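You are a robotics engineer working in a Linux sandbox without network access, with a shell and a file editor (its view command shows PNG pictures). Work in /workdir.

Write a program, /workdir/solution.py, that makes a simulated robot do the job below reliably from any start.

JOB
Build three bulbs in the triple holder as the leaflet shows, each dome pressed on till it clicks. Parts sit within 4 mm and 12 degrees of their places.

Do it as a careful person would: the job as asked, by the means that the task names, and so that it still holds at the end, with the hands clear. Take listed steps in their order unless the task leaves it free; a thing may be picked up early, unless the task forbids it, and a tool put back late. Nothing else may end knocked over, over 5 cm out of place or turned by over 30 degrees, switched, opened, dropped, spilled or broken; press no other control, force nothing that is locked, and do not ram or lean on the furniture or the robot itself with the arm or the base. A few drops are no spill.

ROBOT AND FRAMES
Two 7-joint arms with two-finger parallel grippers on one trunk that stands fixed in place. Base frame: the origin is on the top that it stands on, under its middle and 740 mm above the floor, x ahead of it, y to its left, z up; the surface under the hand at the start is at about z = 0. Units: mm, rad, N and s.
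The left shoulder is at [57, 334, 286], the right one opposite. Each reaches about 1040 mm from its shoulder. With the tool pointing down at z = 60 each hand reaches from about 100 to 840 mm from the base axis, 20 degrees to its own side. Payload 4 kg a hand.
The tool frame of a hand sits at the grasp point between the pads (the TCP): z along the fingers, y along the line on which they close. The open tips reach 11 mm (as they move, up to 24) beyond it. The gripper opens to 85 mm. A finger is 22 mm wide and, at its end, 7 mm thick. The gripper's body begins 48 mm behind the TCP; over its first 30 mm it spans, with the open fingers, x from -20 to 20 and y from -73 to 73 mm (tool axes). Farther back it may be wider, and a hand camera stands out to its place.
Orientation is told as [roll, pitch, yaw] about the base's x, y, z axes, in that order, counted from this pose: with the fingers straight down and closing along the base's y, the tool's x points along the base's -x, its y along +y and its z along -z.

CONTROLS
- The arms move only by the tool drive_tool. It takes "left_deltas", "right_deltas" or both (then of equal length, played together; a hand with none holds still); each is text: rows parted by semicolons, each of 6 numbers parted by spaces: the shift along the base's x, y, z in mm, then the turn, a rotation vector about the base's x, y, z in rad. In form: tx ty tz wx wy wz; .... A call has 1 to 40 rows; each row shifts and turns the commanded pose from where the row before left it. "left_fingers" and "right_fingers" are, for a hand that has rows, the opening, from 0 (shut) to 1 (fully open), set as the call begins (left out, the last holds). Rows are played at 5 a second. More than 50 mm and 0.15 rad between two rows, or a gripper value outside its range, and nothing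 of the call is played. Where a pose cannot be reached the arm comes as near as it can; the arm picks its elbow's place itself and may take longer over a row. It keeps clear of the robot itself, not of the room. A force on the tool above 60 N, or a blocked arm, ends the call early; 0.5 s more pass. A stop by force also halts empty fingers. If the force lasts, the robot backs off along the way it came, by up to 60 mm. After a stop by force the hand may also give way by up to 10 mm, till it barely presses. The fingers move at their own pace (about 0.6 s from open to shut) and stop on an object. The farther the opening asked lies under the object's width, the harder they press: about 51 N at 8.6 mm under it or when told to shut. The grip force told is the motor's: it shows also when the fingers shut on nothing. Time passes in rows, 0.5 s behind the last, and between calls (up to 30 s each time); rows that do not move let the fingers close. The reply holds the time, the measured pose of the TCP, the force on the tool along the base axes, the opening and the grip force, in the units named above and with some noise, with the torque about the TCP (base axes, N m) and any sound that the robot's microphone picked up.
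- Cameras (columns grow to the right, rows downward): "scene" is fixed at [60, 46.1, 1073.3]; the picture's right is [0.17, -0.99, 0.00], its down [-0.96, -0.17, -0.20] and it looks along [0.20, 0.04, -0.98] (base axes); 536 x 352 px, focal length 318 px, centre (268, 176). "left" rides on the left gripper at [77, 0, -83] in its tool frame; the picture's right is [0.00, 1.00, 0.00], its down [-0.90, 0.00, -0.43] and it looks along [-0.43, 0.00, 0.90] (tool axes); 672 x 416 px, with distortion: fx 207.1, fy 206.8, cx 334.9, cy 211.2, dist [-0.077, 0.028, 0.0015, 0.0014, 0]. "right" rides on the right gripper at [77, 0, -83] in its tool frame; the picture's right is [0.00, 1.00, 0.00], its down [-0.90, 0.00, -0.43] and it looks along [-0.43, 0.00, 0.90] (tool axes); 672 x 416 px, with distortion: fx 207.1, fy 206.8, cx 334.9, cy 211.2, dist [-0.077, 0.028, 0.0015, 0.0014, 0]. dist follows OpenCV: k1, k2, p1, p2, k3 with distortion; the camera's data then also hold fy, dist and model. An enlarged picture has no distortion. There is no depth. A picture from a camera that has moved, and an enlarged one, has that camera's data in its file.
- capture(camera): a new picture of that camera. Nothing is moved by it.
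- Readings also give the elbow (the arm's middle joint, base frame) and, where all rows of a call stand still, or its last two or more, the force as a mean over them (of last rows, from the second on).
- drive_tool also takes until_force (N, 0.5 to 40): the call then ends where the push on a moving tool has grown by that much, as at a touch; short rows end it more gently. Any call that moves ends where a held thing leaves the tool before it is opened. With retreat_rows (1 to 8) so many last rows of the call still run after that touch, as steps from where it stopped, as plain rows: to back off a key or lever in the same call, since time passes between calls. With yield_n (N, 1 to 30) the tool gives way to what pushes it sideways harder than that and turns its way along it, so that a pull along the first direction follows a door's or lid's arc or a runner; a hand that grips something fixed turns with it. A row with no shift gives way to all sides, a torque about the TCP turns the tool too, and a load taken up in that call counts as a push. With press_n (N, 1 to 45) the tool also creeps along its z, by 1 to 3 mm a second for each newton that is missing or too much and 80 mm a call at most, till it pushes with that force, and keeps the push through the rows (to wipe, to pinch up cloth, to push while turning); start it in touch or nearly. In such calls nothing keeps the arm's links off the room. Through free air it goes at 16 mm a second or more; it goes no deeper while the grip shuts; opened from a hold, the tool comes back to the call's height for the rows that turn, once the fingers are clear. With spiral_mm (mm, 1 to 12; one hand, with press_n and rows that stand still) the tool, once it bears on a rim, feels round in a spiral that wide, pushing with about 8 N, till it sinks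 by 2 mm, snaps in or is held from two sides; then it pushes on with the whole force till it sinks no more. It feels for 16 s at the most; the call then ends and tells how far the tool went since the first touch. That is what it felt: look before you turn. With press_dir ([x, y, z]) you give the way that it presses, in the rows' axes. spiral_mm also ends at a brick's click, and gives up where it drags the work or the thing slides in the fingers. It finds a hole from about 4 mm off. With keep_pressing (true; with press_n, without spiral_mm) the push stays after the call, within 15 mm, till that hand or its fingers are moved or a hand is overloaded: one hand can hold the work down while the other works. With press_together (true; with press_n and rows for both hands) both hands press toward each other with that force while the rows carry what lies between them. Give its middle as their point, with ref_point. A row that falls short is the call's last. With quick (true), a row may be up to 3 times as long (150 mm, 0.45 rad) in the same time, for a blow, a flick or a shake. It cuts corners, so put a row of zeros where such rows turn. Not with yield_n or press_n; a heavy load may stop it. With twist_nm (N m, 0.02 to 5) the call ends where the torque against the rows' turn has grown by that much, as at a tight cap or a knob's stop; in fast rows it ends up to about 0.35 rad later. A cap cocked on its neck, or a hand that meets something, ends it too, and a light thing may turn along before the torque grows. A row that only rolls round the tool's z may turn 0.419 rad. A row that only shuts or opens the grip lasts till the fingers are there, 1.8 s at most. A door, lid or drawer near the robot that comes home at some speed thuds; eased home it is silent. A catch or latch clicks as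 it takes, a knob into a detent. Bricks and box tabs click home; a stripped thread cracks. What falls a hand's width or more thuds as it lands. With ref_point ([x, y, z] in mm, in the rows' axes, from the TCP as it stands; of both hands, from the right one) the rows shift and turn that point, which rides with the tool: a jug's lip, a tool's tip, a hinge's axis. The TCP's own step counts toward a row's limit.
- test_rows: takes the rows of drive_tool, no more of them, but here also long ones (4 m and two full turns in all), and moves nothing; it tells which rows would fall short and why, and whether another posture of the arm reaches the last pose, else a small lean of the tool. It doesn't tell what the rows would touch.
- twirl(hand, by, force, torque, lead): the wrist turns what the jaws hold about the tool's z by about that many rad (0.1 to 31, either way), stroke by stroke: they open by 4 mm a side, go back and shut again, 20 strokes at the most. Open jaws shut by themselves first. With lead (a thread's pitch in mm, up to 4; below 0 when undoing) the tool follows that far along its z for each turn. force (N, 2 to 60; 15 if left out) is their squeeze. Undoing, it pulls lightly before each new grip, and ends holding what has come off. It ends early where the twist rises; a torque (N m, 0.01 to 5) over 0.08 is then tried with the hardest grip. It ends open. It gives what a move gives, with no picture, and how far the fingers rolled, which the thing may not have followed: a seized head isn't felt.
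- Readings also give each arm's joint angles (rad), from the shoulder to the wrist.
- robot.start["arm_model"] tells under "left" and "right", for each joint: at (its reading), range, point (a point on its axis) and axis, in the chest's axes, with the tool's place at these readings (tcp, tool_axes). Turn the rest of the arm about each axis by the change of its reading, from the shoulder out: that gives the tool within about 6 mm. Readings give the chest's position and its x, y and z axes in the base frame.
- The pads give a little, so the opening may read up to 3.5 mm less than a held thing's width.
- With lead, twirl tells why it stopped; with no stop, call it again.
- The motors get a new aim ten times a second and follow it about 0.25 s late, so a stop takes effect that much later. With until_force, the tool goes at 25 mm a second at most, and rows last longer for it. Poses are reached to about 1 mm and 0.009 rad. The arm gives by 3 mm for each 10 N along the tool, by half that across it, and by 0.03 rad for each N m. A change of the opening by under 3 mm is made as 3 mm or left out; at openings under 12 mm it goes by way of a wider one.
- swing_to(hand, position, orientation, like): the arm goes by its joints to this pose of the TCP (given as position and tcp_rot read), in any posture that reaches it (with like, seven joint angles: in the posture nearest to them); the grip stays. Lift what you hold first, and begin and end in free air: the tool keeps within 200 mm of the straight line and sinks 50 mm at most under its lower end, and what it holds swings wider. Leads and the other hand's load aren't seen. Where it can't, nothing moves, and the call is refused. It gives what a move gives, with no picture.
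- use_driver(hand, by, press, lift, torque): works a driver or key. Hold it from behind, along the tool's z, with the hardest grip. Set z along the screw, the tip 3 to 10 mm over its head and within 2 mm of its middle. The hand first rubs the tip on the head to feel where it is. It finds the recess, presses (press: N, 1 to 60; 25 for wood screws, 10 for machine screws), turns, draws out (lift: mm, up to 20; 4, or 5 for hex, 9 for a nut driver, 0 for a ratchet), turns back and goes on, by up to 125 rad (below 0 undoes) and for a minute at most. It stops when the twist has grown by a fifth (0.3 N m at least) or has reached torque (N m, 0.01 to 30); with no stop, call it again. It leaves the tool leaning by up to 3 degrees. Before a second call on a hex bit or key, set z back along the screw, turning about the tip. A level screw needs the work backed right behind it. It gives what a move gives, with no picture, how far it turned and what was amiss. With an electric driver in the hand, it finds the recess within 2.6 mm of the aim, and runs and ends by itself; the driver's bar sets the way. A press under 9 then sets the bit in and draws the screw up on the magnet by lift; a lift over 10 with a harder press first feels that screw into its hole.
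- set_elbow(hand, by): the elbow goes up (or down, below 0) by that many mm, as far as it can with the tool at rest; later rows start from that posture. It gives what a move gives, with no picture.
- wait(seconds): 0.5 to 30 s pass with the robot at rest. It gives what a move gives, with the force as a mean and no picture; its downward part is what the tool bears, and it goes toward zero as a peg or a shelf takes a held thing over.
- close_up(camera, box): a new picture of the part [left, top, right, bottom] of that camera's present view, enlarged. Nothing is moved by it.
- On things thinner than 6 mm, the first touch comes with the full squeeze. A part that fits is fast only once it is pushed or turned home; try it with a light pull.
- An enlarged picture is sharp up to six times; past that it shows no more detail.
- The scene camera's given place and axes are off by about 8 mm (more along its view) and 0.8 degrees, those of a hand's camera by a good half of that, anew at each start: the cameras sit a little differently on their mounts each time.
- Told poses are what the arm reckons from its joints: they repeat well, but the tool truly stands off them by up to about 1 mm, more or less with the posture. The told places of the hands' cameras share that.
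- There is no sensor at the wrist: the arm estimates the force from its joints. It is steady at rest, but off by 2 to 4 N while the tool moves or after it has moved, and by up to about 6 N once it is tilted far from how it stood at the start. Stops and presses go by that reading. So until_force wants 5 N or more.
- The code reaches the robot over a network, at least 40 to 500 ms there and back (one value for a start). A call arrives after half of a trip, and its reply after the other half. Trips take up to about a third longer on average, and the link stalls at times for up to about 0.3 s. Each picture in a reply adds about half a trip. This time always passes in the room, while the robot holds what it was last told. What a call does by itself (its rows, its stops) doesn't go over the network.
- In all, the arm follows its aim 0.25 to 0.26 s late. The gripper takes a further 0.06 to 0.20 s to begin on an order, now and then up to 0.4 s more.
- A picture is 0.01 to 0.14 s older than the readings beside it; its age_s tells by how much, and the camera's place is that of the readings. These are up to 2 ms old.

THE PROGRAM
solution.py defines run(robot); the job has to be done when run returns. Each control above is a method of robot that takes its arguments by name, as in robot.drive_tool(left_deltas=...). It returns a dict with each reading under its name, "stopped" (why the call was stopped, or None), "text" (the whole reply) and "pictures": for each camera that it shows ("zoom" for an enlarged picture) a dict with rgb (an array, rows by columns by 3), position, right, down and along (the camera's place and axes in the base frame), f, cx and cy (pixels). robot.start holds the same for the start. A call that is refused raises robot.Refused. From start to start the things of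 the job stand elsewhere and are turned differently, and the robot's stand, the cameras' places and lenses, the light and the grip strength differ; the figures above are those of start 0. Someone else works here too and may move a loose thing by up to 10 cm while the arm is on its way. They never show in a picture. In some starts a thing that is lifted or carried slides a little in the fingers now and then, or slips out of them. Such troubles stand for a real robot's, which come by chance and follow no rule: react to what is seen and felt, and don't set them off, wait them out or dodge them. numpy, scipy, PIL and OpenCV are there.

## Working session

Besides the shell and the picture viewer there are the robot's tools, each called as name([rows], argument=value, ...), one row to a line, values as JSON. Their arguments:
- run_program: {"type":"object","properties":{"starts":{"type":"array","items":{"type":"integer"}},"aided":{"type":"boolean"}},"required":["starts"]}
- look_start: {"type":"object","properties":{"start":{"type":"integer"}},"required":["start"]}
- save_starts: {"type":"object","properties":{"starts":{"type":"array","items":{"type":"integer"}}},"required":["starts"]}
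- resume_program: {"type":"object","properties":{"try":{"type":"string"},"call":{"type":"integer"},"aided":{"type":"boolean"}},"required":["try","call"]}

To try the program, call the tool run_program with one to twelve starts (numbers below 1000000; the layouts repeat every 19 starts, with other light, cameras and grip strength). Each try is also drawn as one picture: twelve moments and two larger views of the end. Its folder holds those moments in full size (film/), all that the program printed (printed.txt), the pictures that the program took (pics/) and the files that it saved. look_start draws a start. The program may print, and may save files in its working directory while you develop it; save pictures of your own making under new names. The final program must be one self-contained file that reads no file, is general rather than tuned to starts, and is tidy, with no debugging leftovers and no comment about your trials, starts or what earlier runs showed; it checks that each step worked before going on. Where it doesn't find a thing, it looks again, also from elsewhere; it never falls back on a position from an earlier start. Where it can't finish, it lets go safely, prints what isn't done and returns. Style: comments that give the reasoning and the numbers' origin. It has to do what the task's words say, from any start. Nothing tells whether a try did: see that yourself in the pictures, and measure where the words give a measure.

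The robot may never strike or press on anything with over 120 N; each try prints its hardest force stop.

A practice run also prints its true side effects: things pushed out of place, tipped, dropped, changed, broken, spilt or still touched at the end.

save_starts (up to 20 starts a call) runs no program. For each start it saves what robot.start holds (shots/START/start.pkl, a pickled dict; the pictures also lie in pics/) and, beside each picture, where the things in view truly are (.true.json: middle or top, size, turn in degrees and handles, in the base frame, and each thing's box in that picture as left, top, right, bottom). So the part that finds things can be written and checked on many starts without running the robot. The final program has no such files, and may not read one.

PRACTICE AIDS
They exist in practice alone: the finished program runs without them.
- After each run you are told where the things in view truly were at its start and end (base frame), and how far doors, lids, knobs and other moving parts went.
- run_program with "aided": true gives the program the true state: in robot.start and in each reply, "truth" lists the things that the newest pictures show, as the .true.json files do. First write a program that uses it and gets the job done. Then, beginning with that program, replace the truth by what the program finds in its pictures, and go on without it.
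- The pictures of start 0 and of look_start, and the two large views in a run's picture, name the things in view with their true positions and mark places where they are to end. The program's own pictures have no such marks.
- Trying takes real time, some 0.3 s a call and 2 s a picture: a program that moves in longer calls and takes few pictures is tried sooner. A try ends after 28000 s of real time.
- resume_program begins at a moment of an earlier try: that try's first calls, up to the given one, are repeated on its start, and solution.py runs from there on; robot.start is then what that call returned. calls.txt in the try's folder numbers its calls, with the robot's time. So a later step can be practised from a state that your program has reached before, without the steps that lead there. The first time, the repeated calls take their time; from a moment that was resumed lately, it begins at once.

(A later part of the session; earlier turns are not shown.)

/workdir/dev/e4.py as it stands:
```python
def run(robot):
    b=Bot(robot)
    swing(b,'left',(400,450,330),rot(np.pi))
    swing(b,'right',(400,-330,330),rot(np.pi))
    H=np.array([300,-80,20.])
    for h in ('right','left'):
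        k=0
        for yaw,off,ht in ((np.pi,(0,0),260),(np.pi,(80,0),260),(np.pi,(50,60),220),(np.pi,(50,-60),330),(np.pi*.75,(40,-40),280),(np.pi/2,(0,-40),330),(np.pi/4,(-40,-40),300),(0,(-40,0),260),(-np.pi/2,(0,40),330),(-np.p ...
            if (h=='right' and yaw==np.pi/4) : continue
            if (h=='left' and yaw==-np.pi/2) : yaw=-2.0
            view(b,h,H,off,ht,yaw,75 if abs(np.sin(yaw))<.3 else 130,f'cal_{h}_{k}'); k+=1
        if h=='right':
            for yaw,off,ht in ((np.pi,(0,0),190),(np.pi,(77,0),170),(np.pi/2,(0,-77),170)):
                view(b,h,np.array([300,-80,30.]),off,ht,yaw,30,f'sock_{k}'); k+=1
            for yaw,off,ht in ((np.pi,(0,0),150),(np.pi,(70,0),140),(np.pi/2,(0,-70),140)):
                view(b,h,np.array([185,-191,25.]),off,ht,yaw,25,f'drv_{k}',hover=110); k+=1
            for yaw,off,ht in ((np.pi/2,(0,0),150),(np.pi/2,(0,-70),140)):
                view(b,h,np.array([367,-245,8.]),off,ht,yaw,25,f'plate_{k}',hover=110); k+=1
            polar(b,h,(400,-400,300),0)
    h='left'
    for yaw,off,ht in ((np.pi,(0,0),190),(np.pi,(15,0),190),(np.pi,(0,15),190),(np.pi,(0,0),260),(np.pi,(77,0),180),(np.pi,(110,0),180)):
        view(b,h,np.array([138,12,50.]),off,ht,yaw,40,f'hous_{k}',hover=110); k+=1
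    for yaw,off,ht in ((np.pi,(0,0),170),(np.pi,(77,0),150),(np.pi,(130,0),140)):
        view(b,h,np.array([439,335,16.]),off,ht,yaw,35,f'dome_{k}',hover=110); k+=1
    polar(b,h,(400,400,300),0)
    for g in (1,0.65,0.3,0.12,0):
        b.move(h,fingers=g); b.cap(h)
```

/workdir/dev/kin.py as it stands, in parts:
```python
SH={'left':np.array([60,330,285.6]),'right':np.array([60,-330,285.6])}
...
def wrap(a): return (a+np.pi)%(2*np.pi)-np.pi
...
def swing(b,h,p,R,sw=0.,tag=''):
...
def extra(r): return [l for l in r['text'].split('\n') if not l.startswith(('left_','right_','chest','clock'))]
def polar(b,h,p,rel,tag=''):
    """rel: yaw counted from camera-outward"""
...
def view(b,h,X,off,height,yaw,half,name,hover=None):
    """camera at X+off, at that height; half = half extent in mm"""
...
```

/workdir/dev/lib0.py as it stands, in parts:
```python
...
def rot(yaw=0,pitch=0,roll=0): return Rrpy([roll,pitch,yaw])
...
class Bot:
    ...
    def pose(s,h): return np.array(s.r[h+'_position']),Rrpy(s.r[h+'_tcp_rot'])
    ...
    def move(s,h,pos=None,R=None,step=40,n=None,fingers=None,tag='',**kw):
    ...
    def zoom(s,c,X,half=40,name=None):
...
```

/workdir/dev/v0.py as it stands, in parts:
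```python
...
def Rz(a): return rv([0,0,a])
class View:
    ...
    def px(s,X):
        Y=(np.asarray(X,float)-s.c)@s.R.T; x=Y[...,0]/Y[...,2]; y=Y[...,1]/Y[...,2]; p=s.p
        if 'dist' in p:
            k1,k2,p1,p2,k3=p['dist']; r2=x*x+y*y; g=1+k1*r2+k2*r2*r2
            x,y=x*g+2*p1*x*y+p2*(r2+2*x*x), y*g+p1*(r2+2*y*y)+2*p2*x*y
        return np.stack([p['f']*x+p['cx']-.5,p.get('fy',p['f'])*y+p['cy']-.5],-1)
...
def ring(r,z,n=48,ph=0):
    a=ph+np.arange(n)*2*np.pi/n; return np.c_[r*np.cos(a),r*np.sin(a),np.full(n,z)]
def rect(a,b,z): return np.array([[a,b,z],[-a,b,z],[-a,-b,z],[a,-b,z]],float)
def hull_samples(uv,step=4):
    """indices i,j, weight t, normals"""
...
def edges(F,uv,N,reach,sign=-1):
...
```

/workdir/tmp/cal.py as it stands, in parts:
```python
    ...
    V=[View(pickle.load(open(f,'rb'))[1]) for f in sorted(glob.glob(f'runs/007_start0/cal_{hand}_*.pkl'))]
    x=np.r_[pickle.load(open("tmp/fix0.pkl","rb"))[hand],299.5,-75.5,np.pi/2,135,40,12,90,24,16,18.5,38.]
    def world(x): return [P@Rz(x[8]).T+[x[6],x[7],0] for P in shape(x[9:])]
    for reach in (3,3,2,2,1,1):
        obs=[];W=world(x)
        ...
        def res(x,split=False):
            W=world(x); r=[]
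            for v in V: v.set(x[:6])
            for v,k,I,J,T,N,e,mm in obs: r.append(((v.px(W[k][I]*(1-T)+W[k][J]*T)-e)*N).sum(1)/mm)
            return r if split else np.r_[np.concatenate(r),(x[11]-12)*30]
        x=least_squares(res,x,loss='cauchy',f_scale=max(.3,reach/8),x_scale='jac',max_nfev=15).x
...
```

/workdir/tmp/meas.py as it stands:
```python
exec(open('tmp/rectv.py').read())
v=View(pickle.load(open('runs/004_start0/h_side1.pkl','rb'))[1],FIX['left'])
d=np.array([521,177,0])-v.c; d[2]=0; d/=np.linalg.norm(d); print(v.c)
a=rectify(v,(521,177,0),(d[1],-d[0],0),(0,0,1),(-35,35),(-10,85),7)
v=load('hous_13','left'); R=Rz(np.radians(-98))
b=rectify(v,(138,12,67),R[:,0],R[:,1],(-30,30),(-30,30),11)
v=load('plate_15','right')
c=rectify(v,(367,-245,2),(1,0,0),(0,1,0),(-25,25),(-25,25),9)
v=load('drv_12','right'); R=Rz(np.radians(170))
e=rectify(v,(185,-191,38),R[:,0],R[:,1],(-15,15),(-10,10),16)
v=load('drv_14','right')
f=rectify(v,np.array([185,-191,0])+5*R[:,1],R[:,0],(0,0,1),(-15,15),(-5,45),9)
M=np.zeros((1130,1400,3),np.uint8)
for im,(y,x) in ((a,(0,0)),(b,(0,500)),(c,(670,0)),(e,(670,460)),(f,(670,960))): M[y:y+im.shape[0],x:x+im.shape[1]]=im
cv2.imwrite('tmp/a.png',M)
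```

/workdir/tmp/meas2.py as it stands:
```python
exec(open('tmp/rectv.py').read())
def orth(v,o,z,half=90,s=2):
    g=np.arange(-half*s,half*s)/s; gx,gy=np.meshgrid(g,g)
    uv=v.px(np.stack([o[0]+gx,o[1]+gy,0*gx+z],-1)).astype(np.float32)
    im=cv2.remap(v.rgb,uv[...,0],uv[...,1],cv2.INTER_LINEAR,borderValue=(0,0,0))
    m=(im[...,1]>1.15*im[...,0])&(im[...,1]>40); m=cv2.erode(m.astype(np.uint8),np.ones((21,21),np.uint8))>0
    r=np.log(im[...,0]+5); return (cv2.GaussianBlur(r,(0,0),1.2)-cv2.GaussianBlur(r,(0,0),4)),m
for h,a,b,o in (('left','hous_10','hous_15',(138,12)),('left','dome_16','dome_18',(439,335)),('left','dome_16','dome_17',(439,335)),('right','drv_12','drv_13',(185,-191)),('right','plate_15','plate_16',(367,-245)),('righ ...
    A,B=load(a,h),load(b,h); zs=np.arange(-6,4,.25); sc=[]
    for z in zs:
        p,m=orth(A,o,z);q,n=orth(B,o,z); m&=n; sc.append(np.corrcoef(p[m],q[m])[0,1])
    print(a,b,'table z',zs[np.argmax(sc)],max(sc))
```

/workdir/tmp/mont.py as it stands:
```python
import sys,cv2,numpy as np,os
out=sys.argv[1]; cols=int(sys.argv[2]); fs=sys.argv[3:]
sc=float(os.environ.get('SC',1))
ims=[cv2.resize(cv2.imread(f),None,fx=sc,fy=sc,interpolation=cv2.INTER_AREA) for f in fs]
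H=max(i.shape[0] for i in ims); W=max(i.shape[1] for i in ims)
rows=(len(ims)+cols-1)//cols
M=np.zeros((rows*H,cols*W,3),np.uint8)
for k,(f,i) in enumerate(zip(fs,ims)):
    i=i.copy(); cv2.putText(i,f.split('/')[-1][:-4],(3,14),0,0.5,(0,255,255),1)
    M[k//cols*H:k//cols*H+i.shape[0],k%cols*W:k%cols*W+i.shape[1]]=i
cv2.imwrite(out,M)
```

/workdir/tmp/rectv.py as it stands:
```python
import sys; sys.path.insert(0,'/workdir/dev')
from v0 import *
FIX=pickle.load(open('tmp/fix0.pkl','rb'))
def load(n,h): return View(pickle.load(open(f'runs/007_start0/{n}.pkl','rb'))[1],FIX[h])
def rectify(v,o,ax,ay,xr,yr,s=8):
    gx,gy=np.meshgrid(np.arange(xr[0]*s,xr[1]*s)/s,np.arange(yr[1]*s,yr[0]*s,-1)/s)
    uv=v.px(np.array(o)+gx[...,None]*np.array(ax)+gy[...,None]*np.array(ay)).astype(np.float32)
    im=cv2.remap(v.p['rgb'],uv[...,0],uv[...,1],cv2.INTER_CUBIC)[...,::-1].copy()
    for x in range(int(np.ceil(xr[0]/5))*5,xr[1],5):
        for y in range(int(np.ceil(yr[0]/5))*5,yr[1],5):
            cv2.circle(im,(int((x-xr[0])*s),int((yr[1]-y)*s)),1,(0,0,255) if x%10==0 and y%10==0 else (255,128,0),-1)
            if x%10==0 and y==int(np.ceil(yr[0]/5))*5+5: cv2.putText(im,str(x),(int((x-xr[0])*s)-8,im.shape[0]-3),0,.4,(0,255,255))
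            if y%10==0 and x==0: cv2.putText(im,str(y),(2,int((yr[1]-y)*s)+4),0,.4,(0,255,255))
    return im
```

```bash
cd /workdir; sed -i 's/135,40,12,90,24,16,18.5,38\./135,40,18,90,24,22,18,44./; s/(x\[11\]-12)/(x[11]-18)/; s/for reach in (3,3,2,2,1,1)/for reach in (6,4,3,2,2,1,1)/' tmp/cal.py; python3 tmp/cal.py | grep -v '^  '; sed -i 's/np.arange(-6,4,.25)/np.arange(-3,4,.25)/' tmp/meas2.py; python3 tmp/meas2.py
cat > tmp/meas3.py <<'E'
exec(open('tmp/rectv.py').read())
def fit(V,x,prims,field,signs,reaches=(1.5,1,.7,.5,.4),sel=None):
    for reach in reaches:
        obs=[]
        for v in V:
            F=field(v.rgb)
            for k,P in enumerate(prims(x)):
                mm=v.p['f']/np.linalg.norm(v.c-P.mean(0))
                I,J,T,N,H=hull_samples(v.px(P)); Q=P[I]*(1-T)+P[J]*T; e,g=edges(F,v.px(Q),N,max(2,reach*mm),signs[k]); keep=g>1.5
                if sel: keep&=sel(v,k,Q)
                obs.append((v,k,I[keep],J[keep],T[keep],N[keep],e[keep],mm))
        def res(x):
            W=prims(x); return np.concatenate([((v.px(W[k][I]*(1-T)+W[k][J]*T)-e)*N).sum(1)/mm for v,k,I,J,T,N,e,mm in obs])
        o=least_squares(res,x,loss='cauchy',f_scale=max(.1,reach/4)); x=o.x
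    print(x,'mad',np.median(np.abs(o.fun)).round(3)); return x
Fg=lambda I:I[...,0]-.6*I[...,1]
grey=lambda I:I.mean(2)
V=[load(f'hous_{k}','left') for k in range(10,16)]
o=lambda x:np.array([x[0],x[1],0])
print('band'); x=fit(V,np.array([138,12,27,62.]),lambda x:[ring(x[2],x[3])+o(x)],Fg,[-1])
print('bore'); y=fit(V,np.array([138,12,18,66.]),lambda x:[ring(x[2],x[3])+o(x)],grey,[1])
print('lip outer'); y=fit(V,np.array([138,12,23.,70.5]),lambda x:[ring(x[2],x[3])+o(x)],grey,[-1])
print('lip inner'); y=fit(V,np.array([138,12,22.,70.5]),lambda x:[ring(x[2],x[3])+o(x)],grey,[1])
for a,b,z in ((12.5,9.5,40),(8.7,5.6,34)):
  print('pocket'); y=fit(V[:4],np.array([138,12,np.radians(-98),a,b,z]),lambda x:[rect(*x[3:])@Rz(x[2]).T+o(x)],grey,[0])
V=[load(f'plate_{k}','right') for k in (15,16)]
print('plate'); y=fit(V,np.array([366,-245,21,2.]),lambda x:[ring(x[2],x[3])+o(x)],Fg,[-1])
print('post top'); y=fit(V,np.array([366,-245,4.4,16.]),lambda x:[ring(x[2],x[3])+o(x)],grey,[-1])
print('post'); y=fit(V,np.array([366,-245,6,2,15.5]),lambda x:[np.r_[ring(x[2],x[3]),ring(x[2],x[4])]+o(x)],grey,[1])
V=[load(f'dome_{k}','left') for k in (16,17,18)]
def dome(x): return [np.concatenate([ring(x[2],x[5])]+[ring(x[2]*np.cos(a),x[3]+(x[4]-x[3])*np.sin(a)) for a in np.linspace(0,1.5,12)])+o(x)]
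print('dome'); y=fit(V,np.array([439,335,27,10,32,0.]),dome,Fg,[-1],(3,2,1,.7,.5))
V=[load(f'drv_{k}','right') for k in (12,13,14)]
print('drv'); y=fit(V,np.array([185,-191,np.radians(170),6.7,4.9,26,37.]),lambda x:[np.r_[rect(x[3],x[4],x[5]),rect(x[3],x[4],x[6])]@Rz(x[2]).T+o(x)],lambda I:I[...,0]-I[...,2],[-1])
E
python3 tmp/meas3.py; python3 tmp/meas.py
```

```text
right [-0.22 -5.35  1.7 ] [ 0.2  -0.11 -0.23] [299.5 -75.5] 90.0 [135.  40.  18.  90.  24.  22.  18.  44.] mad 0.5667993331561568
hous_10 hous_15 table z -3.0 0.2439249364711424
dome_16 dome_18 table z -3.0 0.35590175812732333
dome_16 dome_17 table z -3.0 0.1770315553292273
drv_12 drv_13 table z -3.0 0.20188797261456592
plate_15 plate_16 table z -3.0 0.03449790188140876
cal_right_0 cal_right_1 table z -3.0 0.4028447589297731
cal_left_0 cal_left_1 table z -3.0 0.5569261731500258
band
[137.91  11.37  26.99  58.78] mad 0.136
bore
[137.87  11.37  18.42  60.74] mad 0.126
lip outer
[137.99  11.4   22.75  65.62] mad 0.109
lip inner
[137.92  11.39  22.13  65.26] mad 0.142
pocket
[137.69  11.29  -1.71  12.13   9.64  39.28] mad 0.047
pocket
[137.7   11.29  -1.71   8.75   5.77  34.12] mad 0.047
plate
[ 365.63 -245.59   20.87   -4.07] mad 0.088
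post top
[ 365.66 -245.57    4.46   10.04] mad 0.051
post
[ 365.7  -245.71    5.92   -2.03   15.09] mad 0.039
dome
[439.04 334.4   26.87   4.35  26.6   -5.26] mad 0.041
drv
[ 184.1  -191.19    2.96    6.91    4.44   18.66   32.47] mad 0.068
[380.67 209.65 108.43]Traceback (most recent call last):
  File "/workdir/tmp/cal.py", line 22, in <module>
    uv=v.px(W[k][I]*(1-T)+W[k][J]*T)
            ~~~~^^^
IndexError: arrays used as indices must be of integer (or boolean) type
```

View /workdir/tmp/a.png

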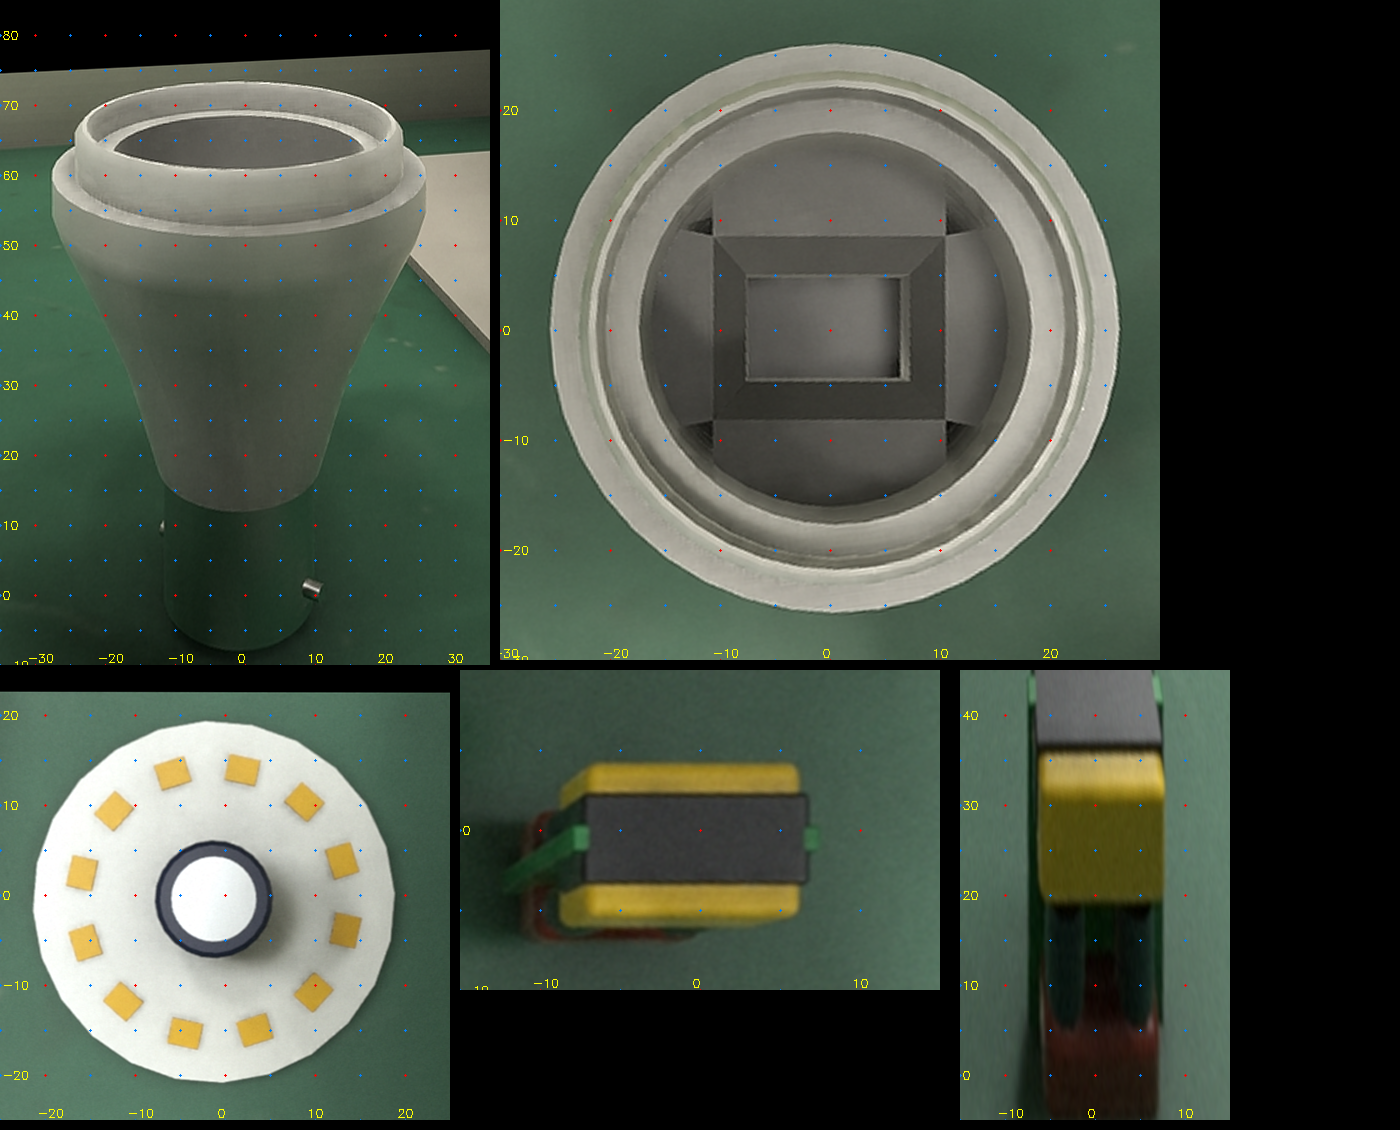

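```bash
cd /workdir
cat > dev/e5.py <<'E'
def opening(b,h,mm,n=4): b.move(h,n=n,fingers=mm/85.2)
def go(b,h,p,yaw):
    az=np.arctan2(p[1]-SH[h][1],p[0]-SH[h][0]); polar(b,h,p,wrap(yaw-az-np.pi))
def inhand(b,h,name,dz=20,half=75):
    p,R=b.pose(h); b.zoom(h,p+R[:,2]*dz,half,name)
def ex(b): print('    X',extra(b.r))
S=[np.array([299.5,-75.5+90*k]) for k in(1,0,-1)]
def run(robot):
    b=Bot(robot)
    swing(b,'left',(400,450,330),rot(np.pi))
    swing(b,'right',(400,-330,330),rot(np.pi))
    h='left'
    for k,(x,y,yaw,gy) in enumerate(((440,64,79,169),(521,177,-133,227),(138,12,-98,172))):
        if k==0: gy=79+180
        if k==1: gy=47+90
        go(b,h,(x,y,150),np.radians(gy)); opening(b,h,66); b.move(h,(x,y,68)); inhand(b,h,f'pre_h{k}'); opening(b,h,0); b.move(h,(x,y,150)); inhand(b,h,f'in_h{k}')
        ty=gy-yaw+90
        ty=min((ty%180,ty%180+180),key=lambda a:abs(wrap(np.radians(a-130))))
        go(b,h,(*S[k],175),np.radians(ty)); b.move(h,(*S[k],120)); inhand(b,h,f'over_h{k}')
        b.move(h,(*S[k],85),step=3,until_force=12); ex(b); opening(b,h,66); b.move(h,(*S[k],175))
    view(b,h,np.array([*S[1],70]),(0,0),260,np.pi,70,'seated_h')
    polar(b,h,(400,450,250),0)
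    h='right'
    for k,(x,y,yaw) in enumerate(((185,-191,170),(440,-289,226),(467,-334,129))):
        go(b,h,(x,y,150),np.radians(yaw)); opening(b,h,24); b.move(h,(x,y,53)); inhand(b,h,f'pre_d{k}',30,45); opening(b,h,0); b.move(h,(x,y,170)); inhand(b,h,f'in_d{k}',30,45)
        go(b,h,(*S[k],170),np.radians(270)); b.move(h,(*S[k],125)); inhand(b,h,f'over_d{k}',40,70)
        b.move(h,(*S[k],85),step=3,until_force=8); ex(b); inhand(b,h,f'down_d{k}',20,70); opening(b,h,13.5); b.move(h,(*S[k],170))
    view(b,h,np.array([*S[1],70]),(0,0),260,np.pi,70,'seated_d')
    for k,(x,y) in enumerate(((450,-43),(367,-245),(438,-236))):
        go(b,h,(x,y,150),np.radians(270 if k==0 else 200)); opening(b,h,26); b.move(h,(x,y,29)); inhand(b,h,f'pre_p{k}',25,55); opening(b,h,0); b.move(h,(x,y,150)); inhand(b,h,f'in_p{k}',25,55)
        go(b,h,(*S[k],150),np.radians(220)); b.move(h,(*S[k],130)); inhand(b,h,f'over_p{k}',30,70)
        b.move(h,(*S[k],108),step=3,until_force=8); ex(b); opening(b,h,20); b.move(h,(*S[k],150))
    view(b,h,np.array([*S[1],70]),(0,0),260,np.pi,70,'seated_p')
    polar(b,h,(400,-400,250),0)
    h='left'
    for k,(x,y) in enumerate(((439,335),(428,140),(406,-130))):
        go(b,h,(x,y,160),np.radians((180,90,90)[k])); opening(b,h,66); b.move(h,(x,y,24)); inhand(b,h,f'pre_m{k}',10); opening(b,h,0); b.move(h,(x,y,160)); inhand(b,h,f'in_m{k}',10)
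        go(b,h,(*S[k],160),np.radians(90)); b.move(h,(*S[k],125)); inhand(b,h,f'over_m{k}',20,90)
        b.move(h,(*S[k],100),step=2,until_force=8); ex(b)
        b.move(h,n=10,press_n=(20,35,45)[k]); ex(b); inhand(b,h,f'down_m{k}',20,90)
        opening(b,h,66); b.move(h,(*S[k],160))
    view(b,h,np.array([*S[1],70]),(150,0),240,np.pi,70,'seated_m')
    polar(b,h,(400,450,250),0)
E
cat dev/lib0.py dev/kin.py dev/e5.py > solution.py
```

```text
(no output)
```

run_program(starts=[0])

```text
start 0: the program ran to its end; ended at 288 s after 228 calls; force stops 2, the hardest at 83 N; side effects: none; picture: runs/008_start0/film.png
truly, at the start (base frame, mm): bulb housing middle [440.0, 64.0, 35.0], turned 79.0 degrees; lamp driver middle [440.0, -289.0, 19.0], turned -134.0 degrees; diode plate middle [450.0, -43.0, 8.0], turned -94.0 degrees; bulb housing middle [138.0, 12.0, 35.0], turned -98.0 degrees; lamp driver middle [467.0, -334.0, 19.0], turned -51.0 degrees; diode plate middle [367.0, -245.0, 8.0], turned -12.0 degrees; bulb housing middle [521.0, 177.0, 35.0], turned -133.0 degrees; diode plate middle [438.0, -236.0, 8.0], turned 152.0 degrees; bulb dome middle [406.0, -130.0, 16.0], turned 134.0 degrees; bulb dome middle [428.0, 140.0, 16.0], turned -179.0 degrees; bulb dome middle [439.0, 335.0, 16.0], turned 93.0 degrees; leaflet middle [601.0, -101.0, 133.0], turned -91.0 degrees; housing board middle [260.0, 220.0, 11.0], turned -90.0 degrees; driver board block middle [250.0, -350.0, 9.0], turned -90.0 degrees
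truly, at the end (base frame, mm): bulb housing middle [561.0, -392.0, 20.0], turned -134.0 degrees; lamp driver middle [438.0, -287.0, 5.0], turned -128.0 degrees; bulb housing middle [88.0, -81.0, 20.0], turned -56.0 degrees; lamp driver middle [449.0, -349.0, 5.0], turned -50.0 degrees; bulb housing middle [488.0, -272.0, 20.0], turned 39.0 degrees; lamp driver middle [185.0, -191.0, 19.0], turned 170.0 degrees; bulb dome middle [301.0, -168.0, 53.0], turned 134.0 degrees; bulb dome middle [300.0, -77.0, 53.0], turned -179.0 degrees; bulb dome middle [299.0, 14.0, 53.0], turned 3.0 degrees; driver board block middle [250.0, -350.0, 9.0], turned -90.0 degrees; housing board middle [260.0, 220.0, 11.0], turned -90.0 degrees; leaflet middle [601.0, -101.0, 133.0], turned -91.0 degrees
 stop None []
   planar [1.12 0.69 0.   1.34 0.   1.11 0.45] got [0.883, 0.744, -0.445, 1.326, 0.33, 1.147, 0.204] [244.0, 115.0, 597.1] ["left joints allow a turn about the tool's z of: [3.316, -4.189]", 'stops so far: 2, the hardest at 83 N']
 ->[ 299.5 -165.5  125. ] t 269.4 left [298.8, -165.6, 125.3] [0.004, -0.002, 1.576] F [-0.1, -0.9, 0.6] T [0.12, 0.1, 0.03] gap 51.2 48.8 stop None []
 ->[ 299.5 -165.5  100. ] t 273.0 left [299.5, -165.7, 100.6] [0.004, -0.002, 1.576] F [-0.1, -0.4, 0.2] T [0.12, -0.05, -0.07] gap 51.2 48.5 stop None []
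    X ["left joints allow a turn about the tool's z of: [3.316, -4.189]", 'stops so far: 2, the hardest at 83 N']
   TEXT: ["left joints allow a turn about the tool's z of: [3.316, -4.189]", 'stops so far: 2, the hardest at 83 N'] [0.902, 0.874, -0.394, 1.429, 0.384, 0.904, 0.161]
 ->[ 299.5 -165.5  100. ] t 275.6 left [300.4, -168.8, 57.3] [-0.003, 0.009, 1.578] F [-1.9, 3.2, 27.6] T [0.4, 0.09, 0.06] gap 51.6 50.5 stop None []
    X ["left joints allow a turn about the tool's z of: [3.316, -4.189]", 'stops so far: 2, the hardest at 83 N']
 ->[ 300.4 -168.8   57.3] t 278.2 left [300.3, -168.9, 57.4] [-0.004, 0.009, 1.576] F [-0.5, -1.5, 0.5] T [0.32, 0.01, 0.05] gap 66.0 0.0 stop None []
   TEXT: ["left joints allow a turn about the tool's z of: [3.316, -4.189]", 'stops so far: 2, the hardest at 83 N'] [0.88, 0.756, -0.438, 1.36, 0.328, 1.101, 0.204]
 ->[ 299.5 -165.5  160. ] t 279.6 left [297.9, -162.4, 143.0] [0.004, -0.002, 1.576] F [0.1, -1.0, 0.4] T [0.23, -0.04, 0.05] gap 66.0 0.1 stop None []
polar [372.5 -75.5 157. ] t 282.8 left [373.3, -75.3, 157.6] [-0.001, -0.002, -3.14] F [-0.6, -1.2, 1.3] T [0.17, -0.05, -0.04] gap 66.0 0.0 stop None []
   planar [ 0.91  0.62 -0.    1.5   0.    1.03 -0.91] got [0.885, 0.618, -0.04, 1.492, 0.026, 1.033, -0.934] [218.1, 145.1, 628.9] ["left joints allow a turn about the tool's z of: [4.712, -2.967]", 'stops so far: 2, the hardest at 83 N']
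 ->[372.5 -75.5 157. ] t 283.6 left [373.2, -75.3, 157.3] [-0.004, -0.002, 3.142] F [-0.7, -1.2, 1.2] T [0.15, -0.04, -0.04] gap 66.0 0.0 stop None []
polar [400. 450. 250.] t 288.1 left [399.6, 450.6, 250.8] [-0.002, 0.003, -2.803] F [-1.2, 0.6, 0.9] T [-0.02, -0.06, 0.07] gap 66.0 0.1 stop None []
   planar [-0.34  0.19 -0.    1.84  0.    1.11  0.  ] got [-0.162, 0.182, 0.215, 1.85, -0.042, 1.11, 0.054] [134.8, 348.0, 698.8] ["left joints allow a turn about the tool's z of: [3.142, -4.363]", 'stops so far: 2, the hardest at 83 N']
```

```bash
cd /workdir; P=runs/008_start0; cat > tmp/log.sh <<'E'
grep -v "^   planar" $1/printed.txt | sed -e "s/\"\(left\|right\) joints allow a turn about the tool's z of: [^\"]*\"//" -e 's/ T \[[^]]*\]//' -e 's/stop None \[\]//' | cut -c1-${2:-260}
E
sh tmp/log.sh $P | sed -n 5,48p;  SC=0.66 python3 tmp/mont.py tmp/a.png 3 $P/{pre,in,over}_h0.png $P/{pre,in,over}_h1.png $P/{pre,in,over}_h2.png $P/seated_h.png
```

```text
polar [440.  64. 150.] t 18.6 left [439.5, 63.4, 150.3] [0.002, 0.002, -1.761] F [0.4, 0.4, 0.3] gap 85.2 0.0 
 ->[440.  64. 150.] t 20.2 left [439.5, 63.6, 150.3] [0.002, 0.0, -1.763] F [0.4, 0.6, 0.1] gap 66.4 0.1 
 ->[440.  64.  68.] t 21.4 left [439.4, 63.7, 68.5] [0.0, 0.002, -1.763] F [-0.6, 1.3, 0.2] gap 66.4 0.0 
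 ->[440.  64.  68.] t 23.6 left [439.5, 63.6, 69.3] [0.002, 0.0, -1.763] F [-0.8, 1.7, 2.7] gap 53.6 51.2 
 ->[440.  64. 150.] t 24.8 left [439.3, 64.3, 151.4] [0.002, 0.0, -1.763] F [0.1, 0.1, 0.4] gap 53.6 50.9 
polar [299.5  14.5 175. ] t 30.4 left [299.5, 14.6, 176.0] [-0.003, 0.002, 1.572] F [0.1, 0.2, 0.3] gap 53.6 50.1 
 ->[299.5  14.5 120. ] t 31.4 left [299.9, 14.9, 120.2] [0.0, -0.002, 1.568] F [-0.8, -0.8, 1.0] gap 53.6 50.6 
   TEXT: [, "stopped in row 12 (left hand): the force on the tool changed by as much as was asked; the commanded pose now lies on the row's line, as far along as the tool got"] [0.468, 0.614, -0.648, 1.96, 0.539, 0.745, 0.136]
 ->[299.5  14.5  85. ] t 35.0 left [299.7, 14.3, 93.3] [0.0, -0.002, 1.568] F [-1.5, 0.2, 0.6] gap 53.6 50.8 stop stopped in row 12 (left hand): the force on the tool changed by as much as was asked; the commanded pose now lies on the row's line, as far along 
    X [, "stopped in row 12 (left hand): the force on the tool changed by as much as was asked; the commanded pose now lies on the row's line, as far along as the tool got"]
 ->[299.7  14.3  93.3] t 36.6 left [299.8, 14.2, 93.3] [0.0, -0.002, 1.568] F [-1.4, -0.3, 0.1] gap 66.4 0.0 
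 ->[299.5  14.5 175. ] t 37.8 left [299.4, 14.7, 175.2] [-0.002, 0.0, 1.568] F [-0.3, -1.0, -1.0] gap 66.4 0.0 
polar [521. 177. 150.] t 40.0 left [521.2, 178.1, 149.7] [0.007, 0.002, 2.395] F [-1.5, -0.5, 0.5] gap 66.4 0.1 
 ->[521. 177. 150.] t 41.4 left [520.8, 177.6, 149.8] [0.003, 0.0, 2.393] F [-2.0, -0.7, 0.1] gap 66.4 0.1 
 ->[521. 177.  68.] t 42.7 left [521.2, 177.1, 68.3] [-0.002, 0.0, 2.393] F [-0.4, 0.7, -0.1] gap 66.4 0.0 
 ->[521. 177.  68.] t 44.9 left [520.9, 177.3, 68.5] [-0.002, 0.002, 2.393] F [-0.6, 0.8, -0.6] gap 53.6 50.7 
 ->[521. 177. 150.] t 46.1 left [520.5, 177.5, 150.9] [-0.002, 0.002, 2.393] F [0.2, -0.4, 0.4] gap 53.6 50.6 
polar [299.5 -75.5 175. ] t 48.9 left [298.6, -75.2, 175.8] [-0.004, 0.006, -3.138] F [0.2, -0.1, -0.1] gap 53.6 50.7 
 ->[299.5 -75.5 120. ] t 49.9 left [298.8, -75.1, 120.3] [-0.002, 0.004, -3.142] F [-1.0, -0.3, 0.3] gap 53.6 50.8 
   TEXT: [, "stopped in row 12 (left hand): the force on the tool changed by as much as was asked; the commanded pose now lies on the row's line, as far along as the tool got"] [0.867, 0.654, -0.257, 1.719, 0.223, 0.798, -1.232]
 ->[299.5 -75.5  85. ] t 53.5 left [299.3, -74.7, 92.5] [-0.002, 0.004, -3.14] F [-0.7, 1.3, 1.2] gap 53.6 50.7 stop stopped in row 12 (left hand): the force on the tool changed by as much as was asked; the commanded pose now lies on the row's line, as far alo
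    X [, "stopped in row 12 (left hand): the force on the tool changed by as much as was asked; the commanded pose now lies on the row's line, as far along as the tool got"]
 ->[299.3 -74.7  92.5] t 55.3 left [299.4, -74.8, 92.4] [-0.002, 0.004, -3.14] F [-0.6, 1.1, 0.3] gap 66.4 0.1 
 ->[299.5 -75.5 175. ] t 56.5 left [299.7, -75.5, 175.2] [-0.002, 0.004, -3.14] F [-1.1, -0.4, 0.1] gap 66.4 0.2 
polar [138.  12. 150.] t 58.3 left [137.8, 11.7, 149.8] [0.007, 0.0, 3.004] F [0.3, -0.3, -0.9] gap 66.4 0.1 
 ->[138.  12. 150.] t 59.8 left [138.3, 11.3, 149.6] [0.005, -0.004, 3.003] F [0.3, -0.2, -1.0] gap 66.4 0.1 
 ->[138.  12.  68.] t 61.0 left [137.4, 11.5, 67.1] [0.004, -0.005, 3.003] F [-0.3, -0.7, 0.9] gap 66.4 0.2 
 ->[138.  12.  68.] t 63.3 left [137.9, 11.8, 67.5] [0.005, -0.004, 3.003] F [-0.2, -0.3, 1.1] gap 0.0 37.0 
 ->[138.  12. 150.] t 64.6 left [137.9, 11.4, 149.3] [0.007, -0.002, 3.004] F [0.6, 1.1, 0.7] gap 0.0 37.3 
polar [ 299.5 -165.5  175. ] t 67.7 left [298.9, -166.3, 174.9] [0.002, -0.004, 3.14] F [0.7, -1.2, -0.2] gap 0.0 37.1 
 ->[ 299.5 -165.5  120. ] t 68.7 left [299.3, -166.2, 119.6] [0.0, -0.004, 3.14] F [-0.8, 0.0, 0.6] gap 0.0 36.9 
 ->[ 299.5 -165.5   85. ] t 72.1 left [298.9, -165.8, 85.1] [0.002, -0.004, 3.14] F [1.0, 0.1, 0.7] gap 0.0 37.2 
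    X []
 ->[ 299.5 -165.5   85. ] t 74.9 left [299.2, -165.8, 85.8] [0.002, -0.004, 3.14] F [1.1, 0.0, -0.1] gap 66.0 0.1 
 ->[ 299.5 -165.5  175. ] t 76.1 left [299.4, -165.9, 175.0] [0.004, -0.004, 3.142] F [-0.4, -0.7, 0.0] gap 66.0 0.0 
polar [222.5 -75.5 177. ] t 77.5 left [222.3, -75.3, 177.7] [0.004, -0.002, 3.14] F [-0.9, 0.0, 1.4] gap 66.0 0.1 
 ->[222.5 -75.5 177. ] t 78.3 left [222.6, -75.6, 177.5] [0.002, -0.004, 3.14] F [-1.0, 0.0, 1.5] gap 66.0 0.0 
polar [400. 450. 250.] t 83.4 left [400.2, 449.2, 249.9] [0.005, 0.0, -2.801] F [-1.0, 0.1, -0.4] gap 66.0 0.1 
polar [ 185. -191.  150.] t 86.2 right [184.8, -191.5, 150.0] [0.002, -0.003, 2.972] F [0.4, 1.0, -0.7] gap 85.2 0.1 
 ->[ 185. -191.  150.] t 88.2 right [185.2, -191.5, 150.0] [0.002, -0.003, 2.963] F [0.5, 1.1, -0.7] gap 24.1 0.0 
   TEXT: ['right hand out of reach, approached as far as the arm can: row 1 (row 1: joint 4 at its end (1 is at the shoulder); short by 6.0 mm and 0.0 rad)', ] [0.175, 0.12, -0.7, 2.529, 0.147, 0.529, -1.176]
 ->[ 185. -191.   53.] t 89.2 right [185.3, -191.3, 123.1] [0.002, -0.005, 2.963] F [0.1, 0.4, -0.2] gap 24.1 0.0 
 ->[ 185.3 -191.3  123.1] t 91.4 right [185.4, -191.2, 123.2] [0.0, -0.003, 2.963] F [0.1, 0.4, -0.1] gap 0.0 38.8 
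 ->[ 185. -191.  170.] t 92.4 right [184.8, -190.3, 170.6] [0.0, -0.002, 2.963] F [-0.6, 0.5, -1.8] gap 0.0 38.8 
```

View /workdir/tmp/a.png

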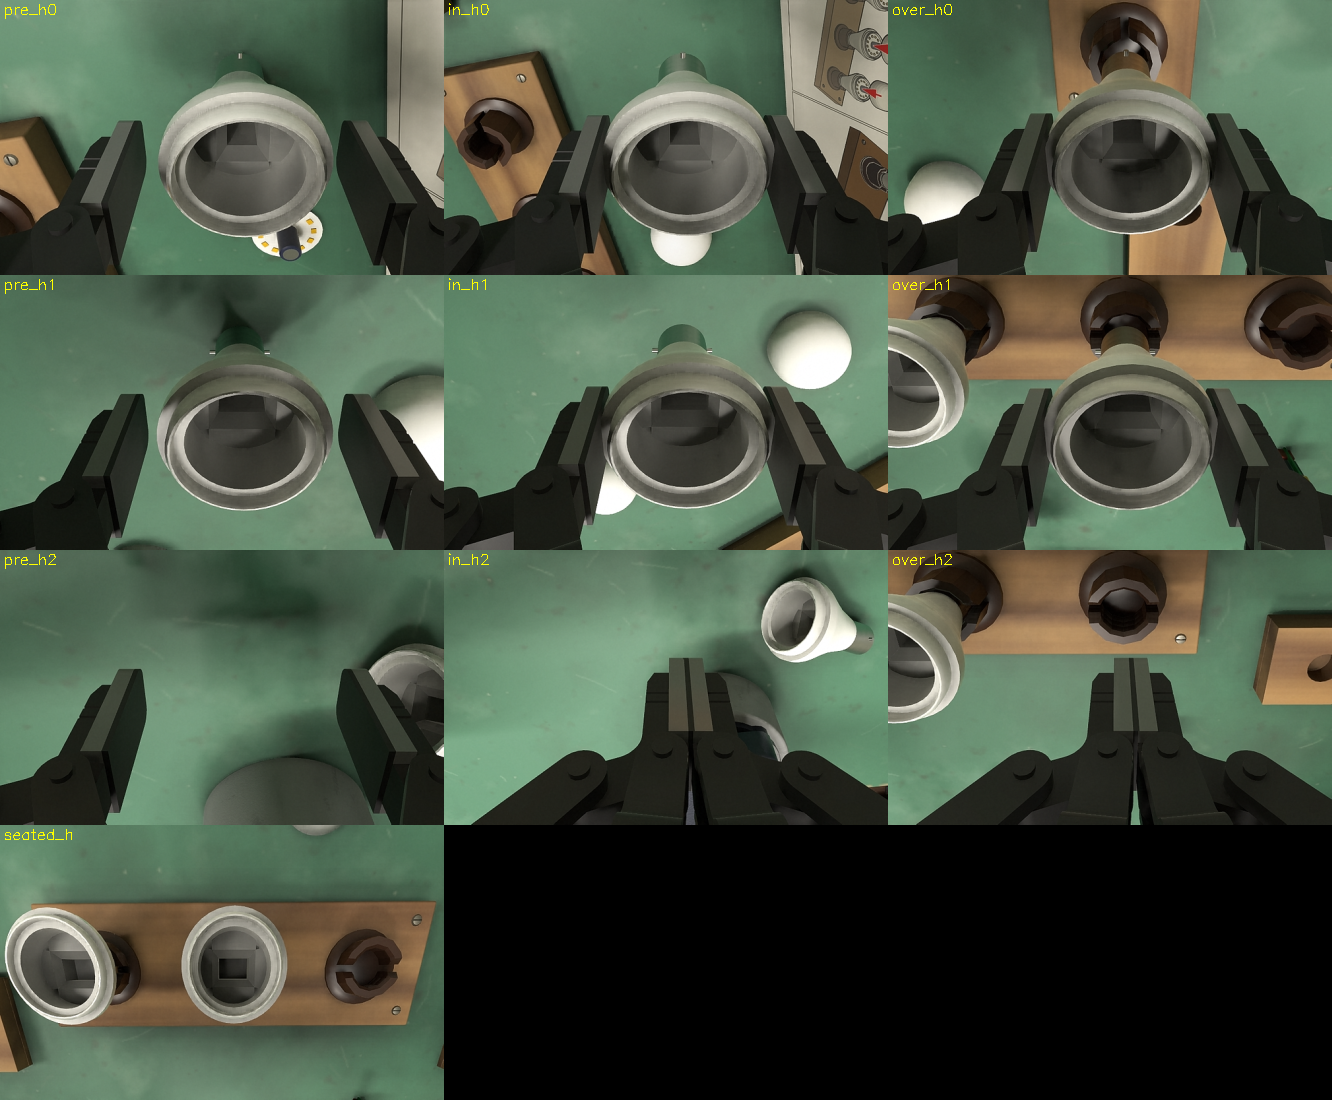

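```bash
cd /workdir; P=runs/008_start0; sh tmp/log.sh $P 230 | sed -n 49,84p | grep -v TEXT;  SC=0.66 python3 tmp/mont.py tmp/a.png 3 $P/{over,down}_d0.png $P/{pre,in,over,down}_d1.png $P/{pre,in}_p0.png $P/seated_d.png
```

```text
polar [299.5  14.5 170. ] t 96.2 right [299.6, 15.1, 170.5] [-0.005, -0.002, -1.562] F [-1.3, -1.3, -0.7] gap 0.0 38.6 
 ->[299.5  14.5 125. ] t 97.2 right [298.9, 14.5, 125.0] [-0.006, -0.002, -1.566] F [-0.7, 0.8, 0.6] gap 0.0 38.6 
 ->[299.5  14.5  85. ] t 100.9 right [299.5, 14.6, 93.2] [-0.006, 0.0, -1.566] F [0.3, 0.3, 2.2] gap 0.0 40.7 stop stopped in row 13 (right hand): the force on the tool changed by as much as was asked; the commanded pose now lies 
    X [, "stopped in row 13 (right hand): the force on the tool changed by as much as was asked; the commanded pose now lies on the row's line, as far along as the tool got"]
 ->[299.5  14.6  93.2] t 102.9 right [299.7, 15.0, 94.7] [-0.004, 0.0, -1.566] F [0.9, 0.1, 3.4] gap 12.3 0.0 
 ->[299.5  14.5 170. ] t 103.9 right [299.1, 14.6, 170.4] [-0.003, 0.002, -1.566] F [-0.2, 1.3, -2.7] gap 12.3 0.1 
polar [ 440. -289.  150.] t 106.5 right [440.1, -289.0, 149.9] [-0.002, 0.007, -2.341] F [-0.5, 1.1, -2.0] gap 12.3 0.2 
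 ->[ 440. -289.  150.] t 108.1 right [440.0, -288.7, 150.2] [0.0, 0.005, -2.341] F [-0.1, 0.5, -2.1] gap 23.1 0.1 
 ->[ 440. -289.   53.] t 109.4 right [448.6, -287.0, 107.3] [0.021, 0.018, -2.339] F [-0.8, -0.1, 5.5] gap 20.4 0.1 stop stopped in row 3 (right hand): the force on the tool passed its limit at 83 N (the readings are from after th
 ->[ 448.6 -287.   107.3] t 112.2 right [448.5, -286.6, 107.6] [0.021, 0.021, -2.337] F [-0.4, -0.7, 6.0] gap 0.0 41.1 
 ->[ 440. -289.  170.] t 113.2 right [438.5, -289.9, 167.1] [0.021, 0.017, -2.337] F [0.1, 0.1, -0.4] gap 0.0 40.9 stop stopped in row 2 (right hand): the held thing left the tool; the commanded pose is now the measured one []
polar [299.5 -75.5 170. ] t 115.8 right [299.5, -75.1, 169.9] [-0.002, -0.002, -1.569] F [-0.1, -0.6, 0.5] gap 0.0 41.1 
 ->[299.5 -75.5 125. ] t 117.0 right [299.4, -75.4, 124.4] [-0.003, -0.002, -1.57] F [-0.2, 0.0, -0.1] gap 0.0 41.3 
 ->[299.5 -75.5  85. ] t 120.6 right [300.1, -75.0, 93.4] [-0.002, -0.002, -1.57] F [1.0, 0.3, 1.5] gap 0.0 40.3 stop stopped in row 13 (right hand): the force on the tool changed by as much as was asked; the commanded pose now li
    X [, 'stops so far: 1, the hardest at 83 N', "stopped in row 13 (right hand): the force on the tool changed by as much as was asked; the commanded pose now lies on the row's line, as far along as the tool got"]
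 ->[300.1 -75.   93.4] t 122.6 right [300.0, -74.6, 94.0] [-0.002, 0.0, -1.57] F [0.8, 1.0, 2.7] gap 12.3 0.0 
 ->[299.5 -75.5 170. ] t 123.7 right [298.6, -76.0, 169.5] [-0.002, -0.002, -1.57] F [-0.7, 0.3, -1.2] gap 12.3 0.0 
polar [ 467. -334.  150.] t 128.1 right [466.7, -334.3, 148.8] [0.004, 0.0, 2.248] F [-1.9, 0.4, -0.8] gap 12.3 0.0 
 ->[ 467. -334.  150.] t 130.1 right [466.6, -333.9, 148.6] [0.005, 0.0, 2.252] F [-1.9, 0.7, -0.8] gap 22.8 0.1 
 ->[ 467. -334.   53.] t 131.4 right [466.4, -333.5, 80.6] [0.005, 0.0, 2.252] F [0.0, 1.6, -0.2] gap 22.4 0.1 stop stopped in row 3 (right hand): the force on the tool passed its limit at 60 N (the readings are from after the sto
 ->[ 466.4 -333.5   80.6] t 134.0 right [466.4, -333.7, 80.7] [0.005, 0.0, 2.252] F [0.0, 1.4, -0.6] gap 0.0 40.6 
 ->[ 467. -334.  170.] t 135.2 right [467.3, -334.0, 170.4] [0.003, 0.002, 2.252] F [0.1, 0.6, -1.2] gap 0.0 41.0 
polar [ 299.5 -165.5  170. ] t 140.0 right [299.9, -165.6, 169.9] [0.006, -0.005, -1.567] F [1.8, 0.8, -1.6] gap 0.0 41.5 
 ->[ 299.5 -165.5  125. ] t 141.0 right [299.2, -165.6, 125.0] [0.003, -0.005, -1.569] F [0.1, 1.4, -0.7] gap 0.0 40.7 
 ->[ 299.5 -165.5   85. ] t 144.8 right [300.0, -165.7, 84.5] [0.005, -0.005, -1.571] F [-0.9, 1.1, 0.5] gap 0.0 40.6 
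    X [, 'stops so far: 2, the hardest at 83 N']
 ->[ 299.5 -165.5   85. ] t 147.0 right [300.0, -165.6, 84.3] [0.005, -0.005, -1.571] F [-0.9, 1.1, 0.5] gap 12.7 0.0 
 ->[ 299.5 -165.5  170. ] t 148.2 right [299.4, -165.7, 169.4] [0.009, -0.003, -1.569] F [-0.6, 0.6, -1.7] gap 12.7 0.1 
polar [222.5 -75.5 177. ] t 151.6 right [223.4, -75.5, 175.8] [0.003, -0.003, 3.142] F [-0.2, -0.1, -0.7] gap 12.7 0.0 
 ->[222.5 -75.5 177. ] t 152.4 right [223.3, -75.5, 175.8] [0.003, -0.003, -3.141] F [-0.3, 0.0, -0.6] gap 12.7 0.2 
polar [450. -43. 150.] t 156.0 right [451.1, -44.0, 148.5] [-0.002, -0.003, -1.572] F [-1.6, 1.9, 0.2] gap 12.7 0.1 
```

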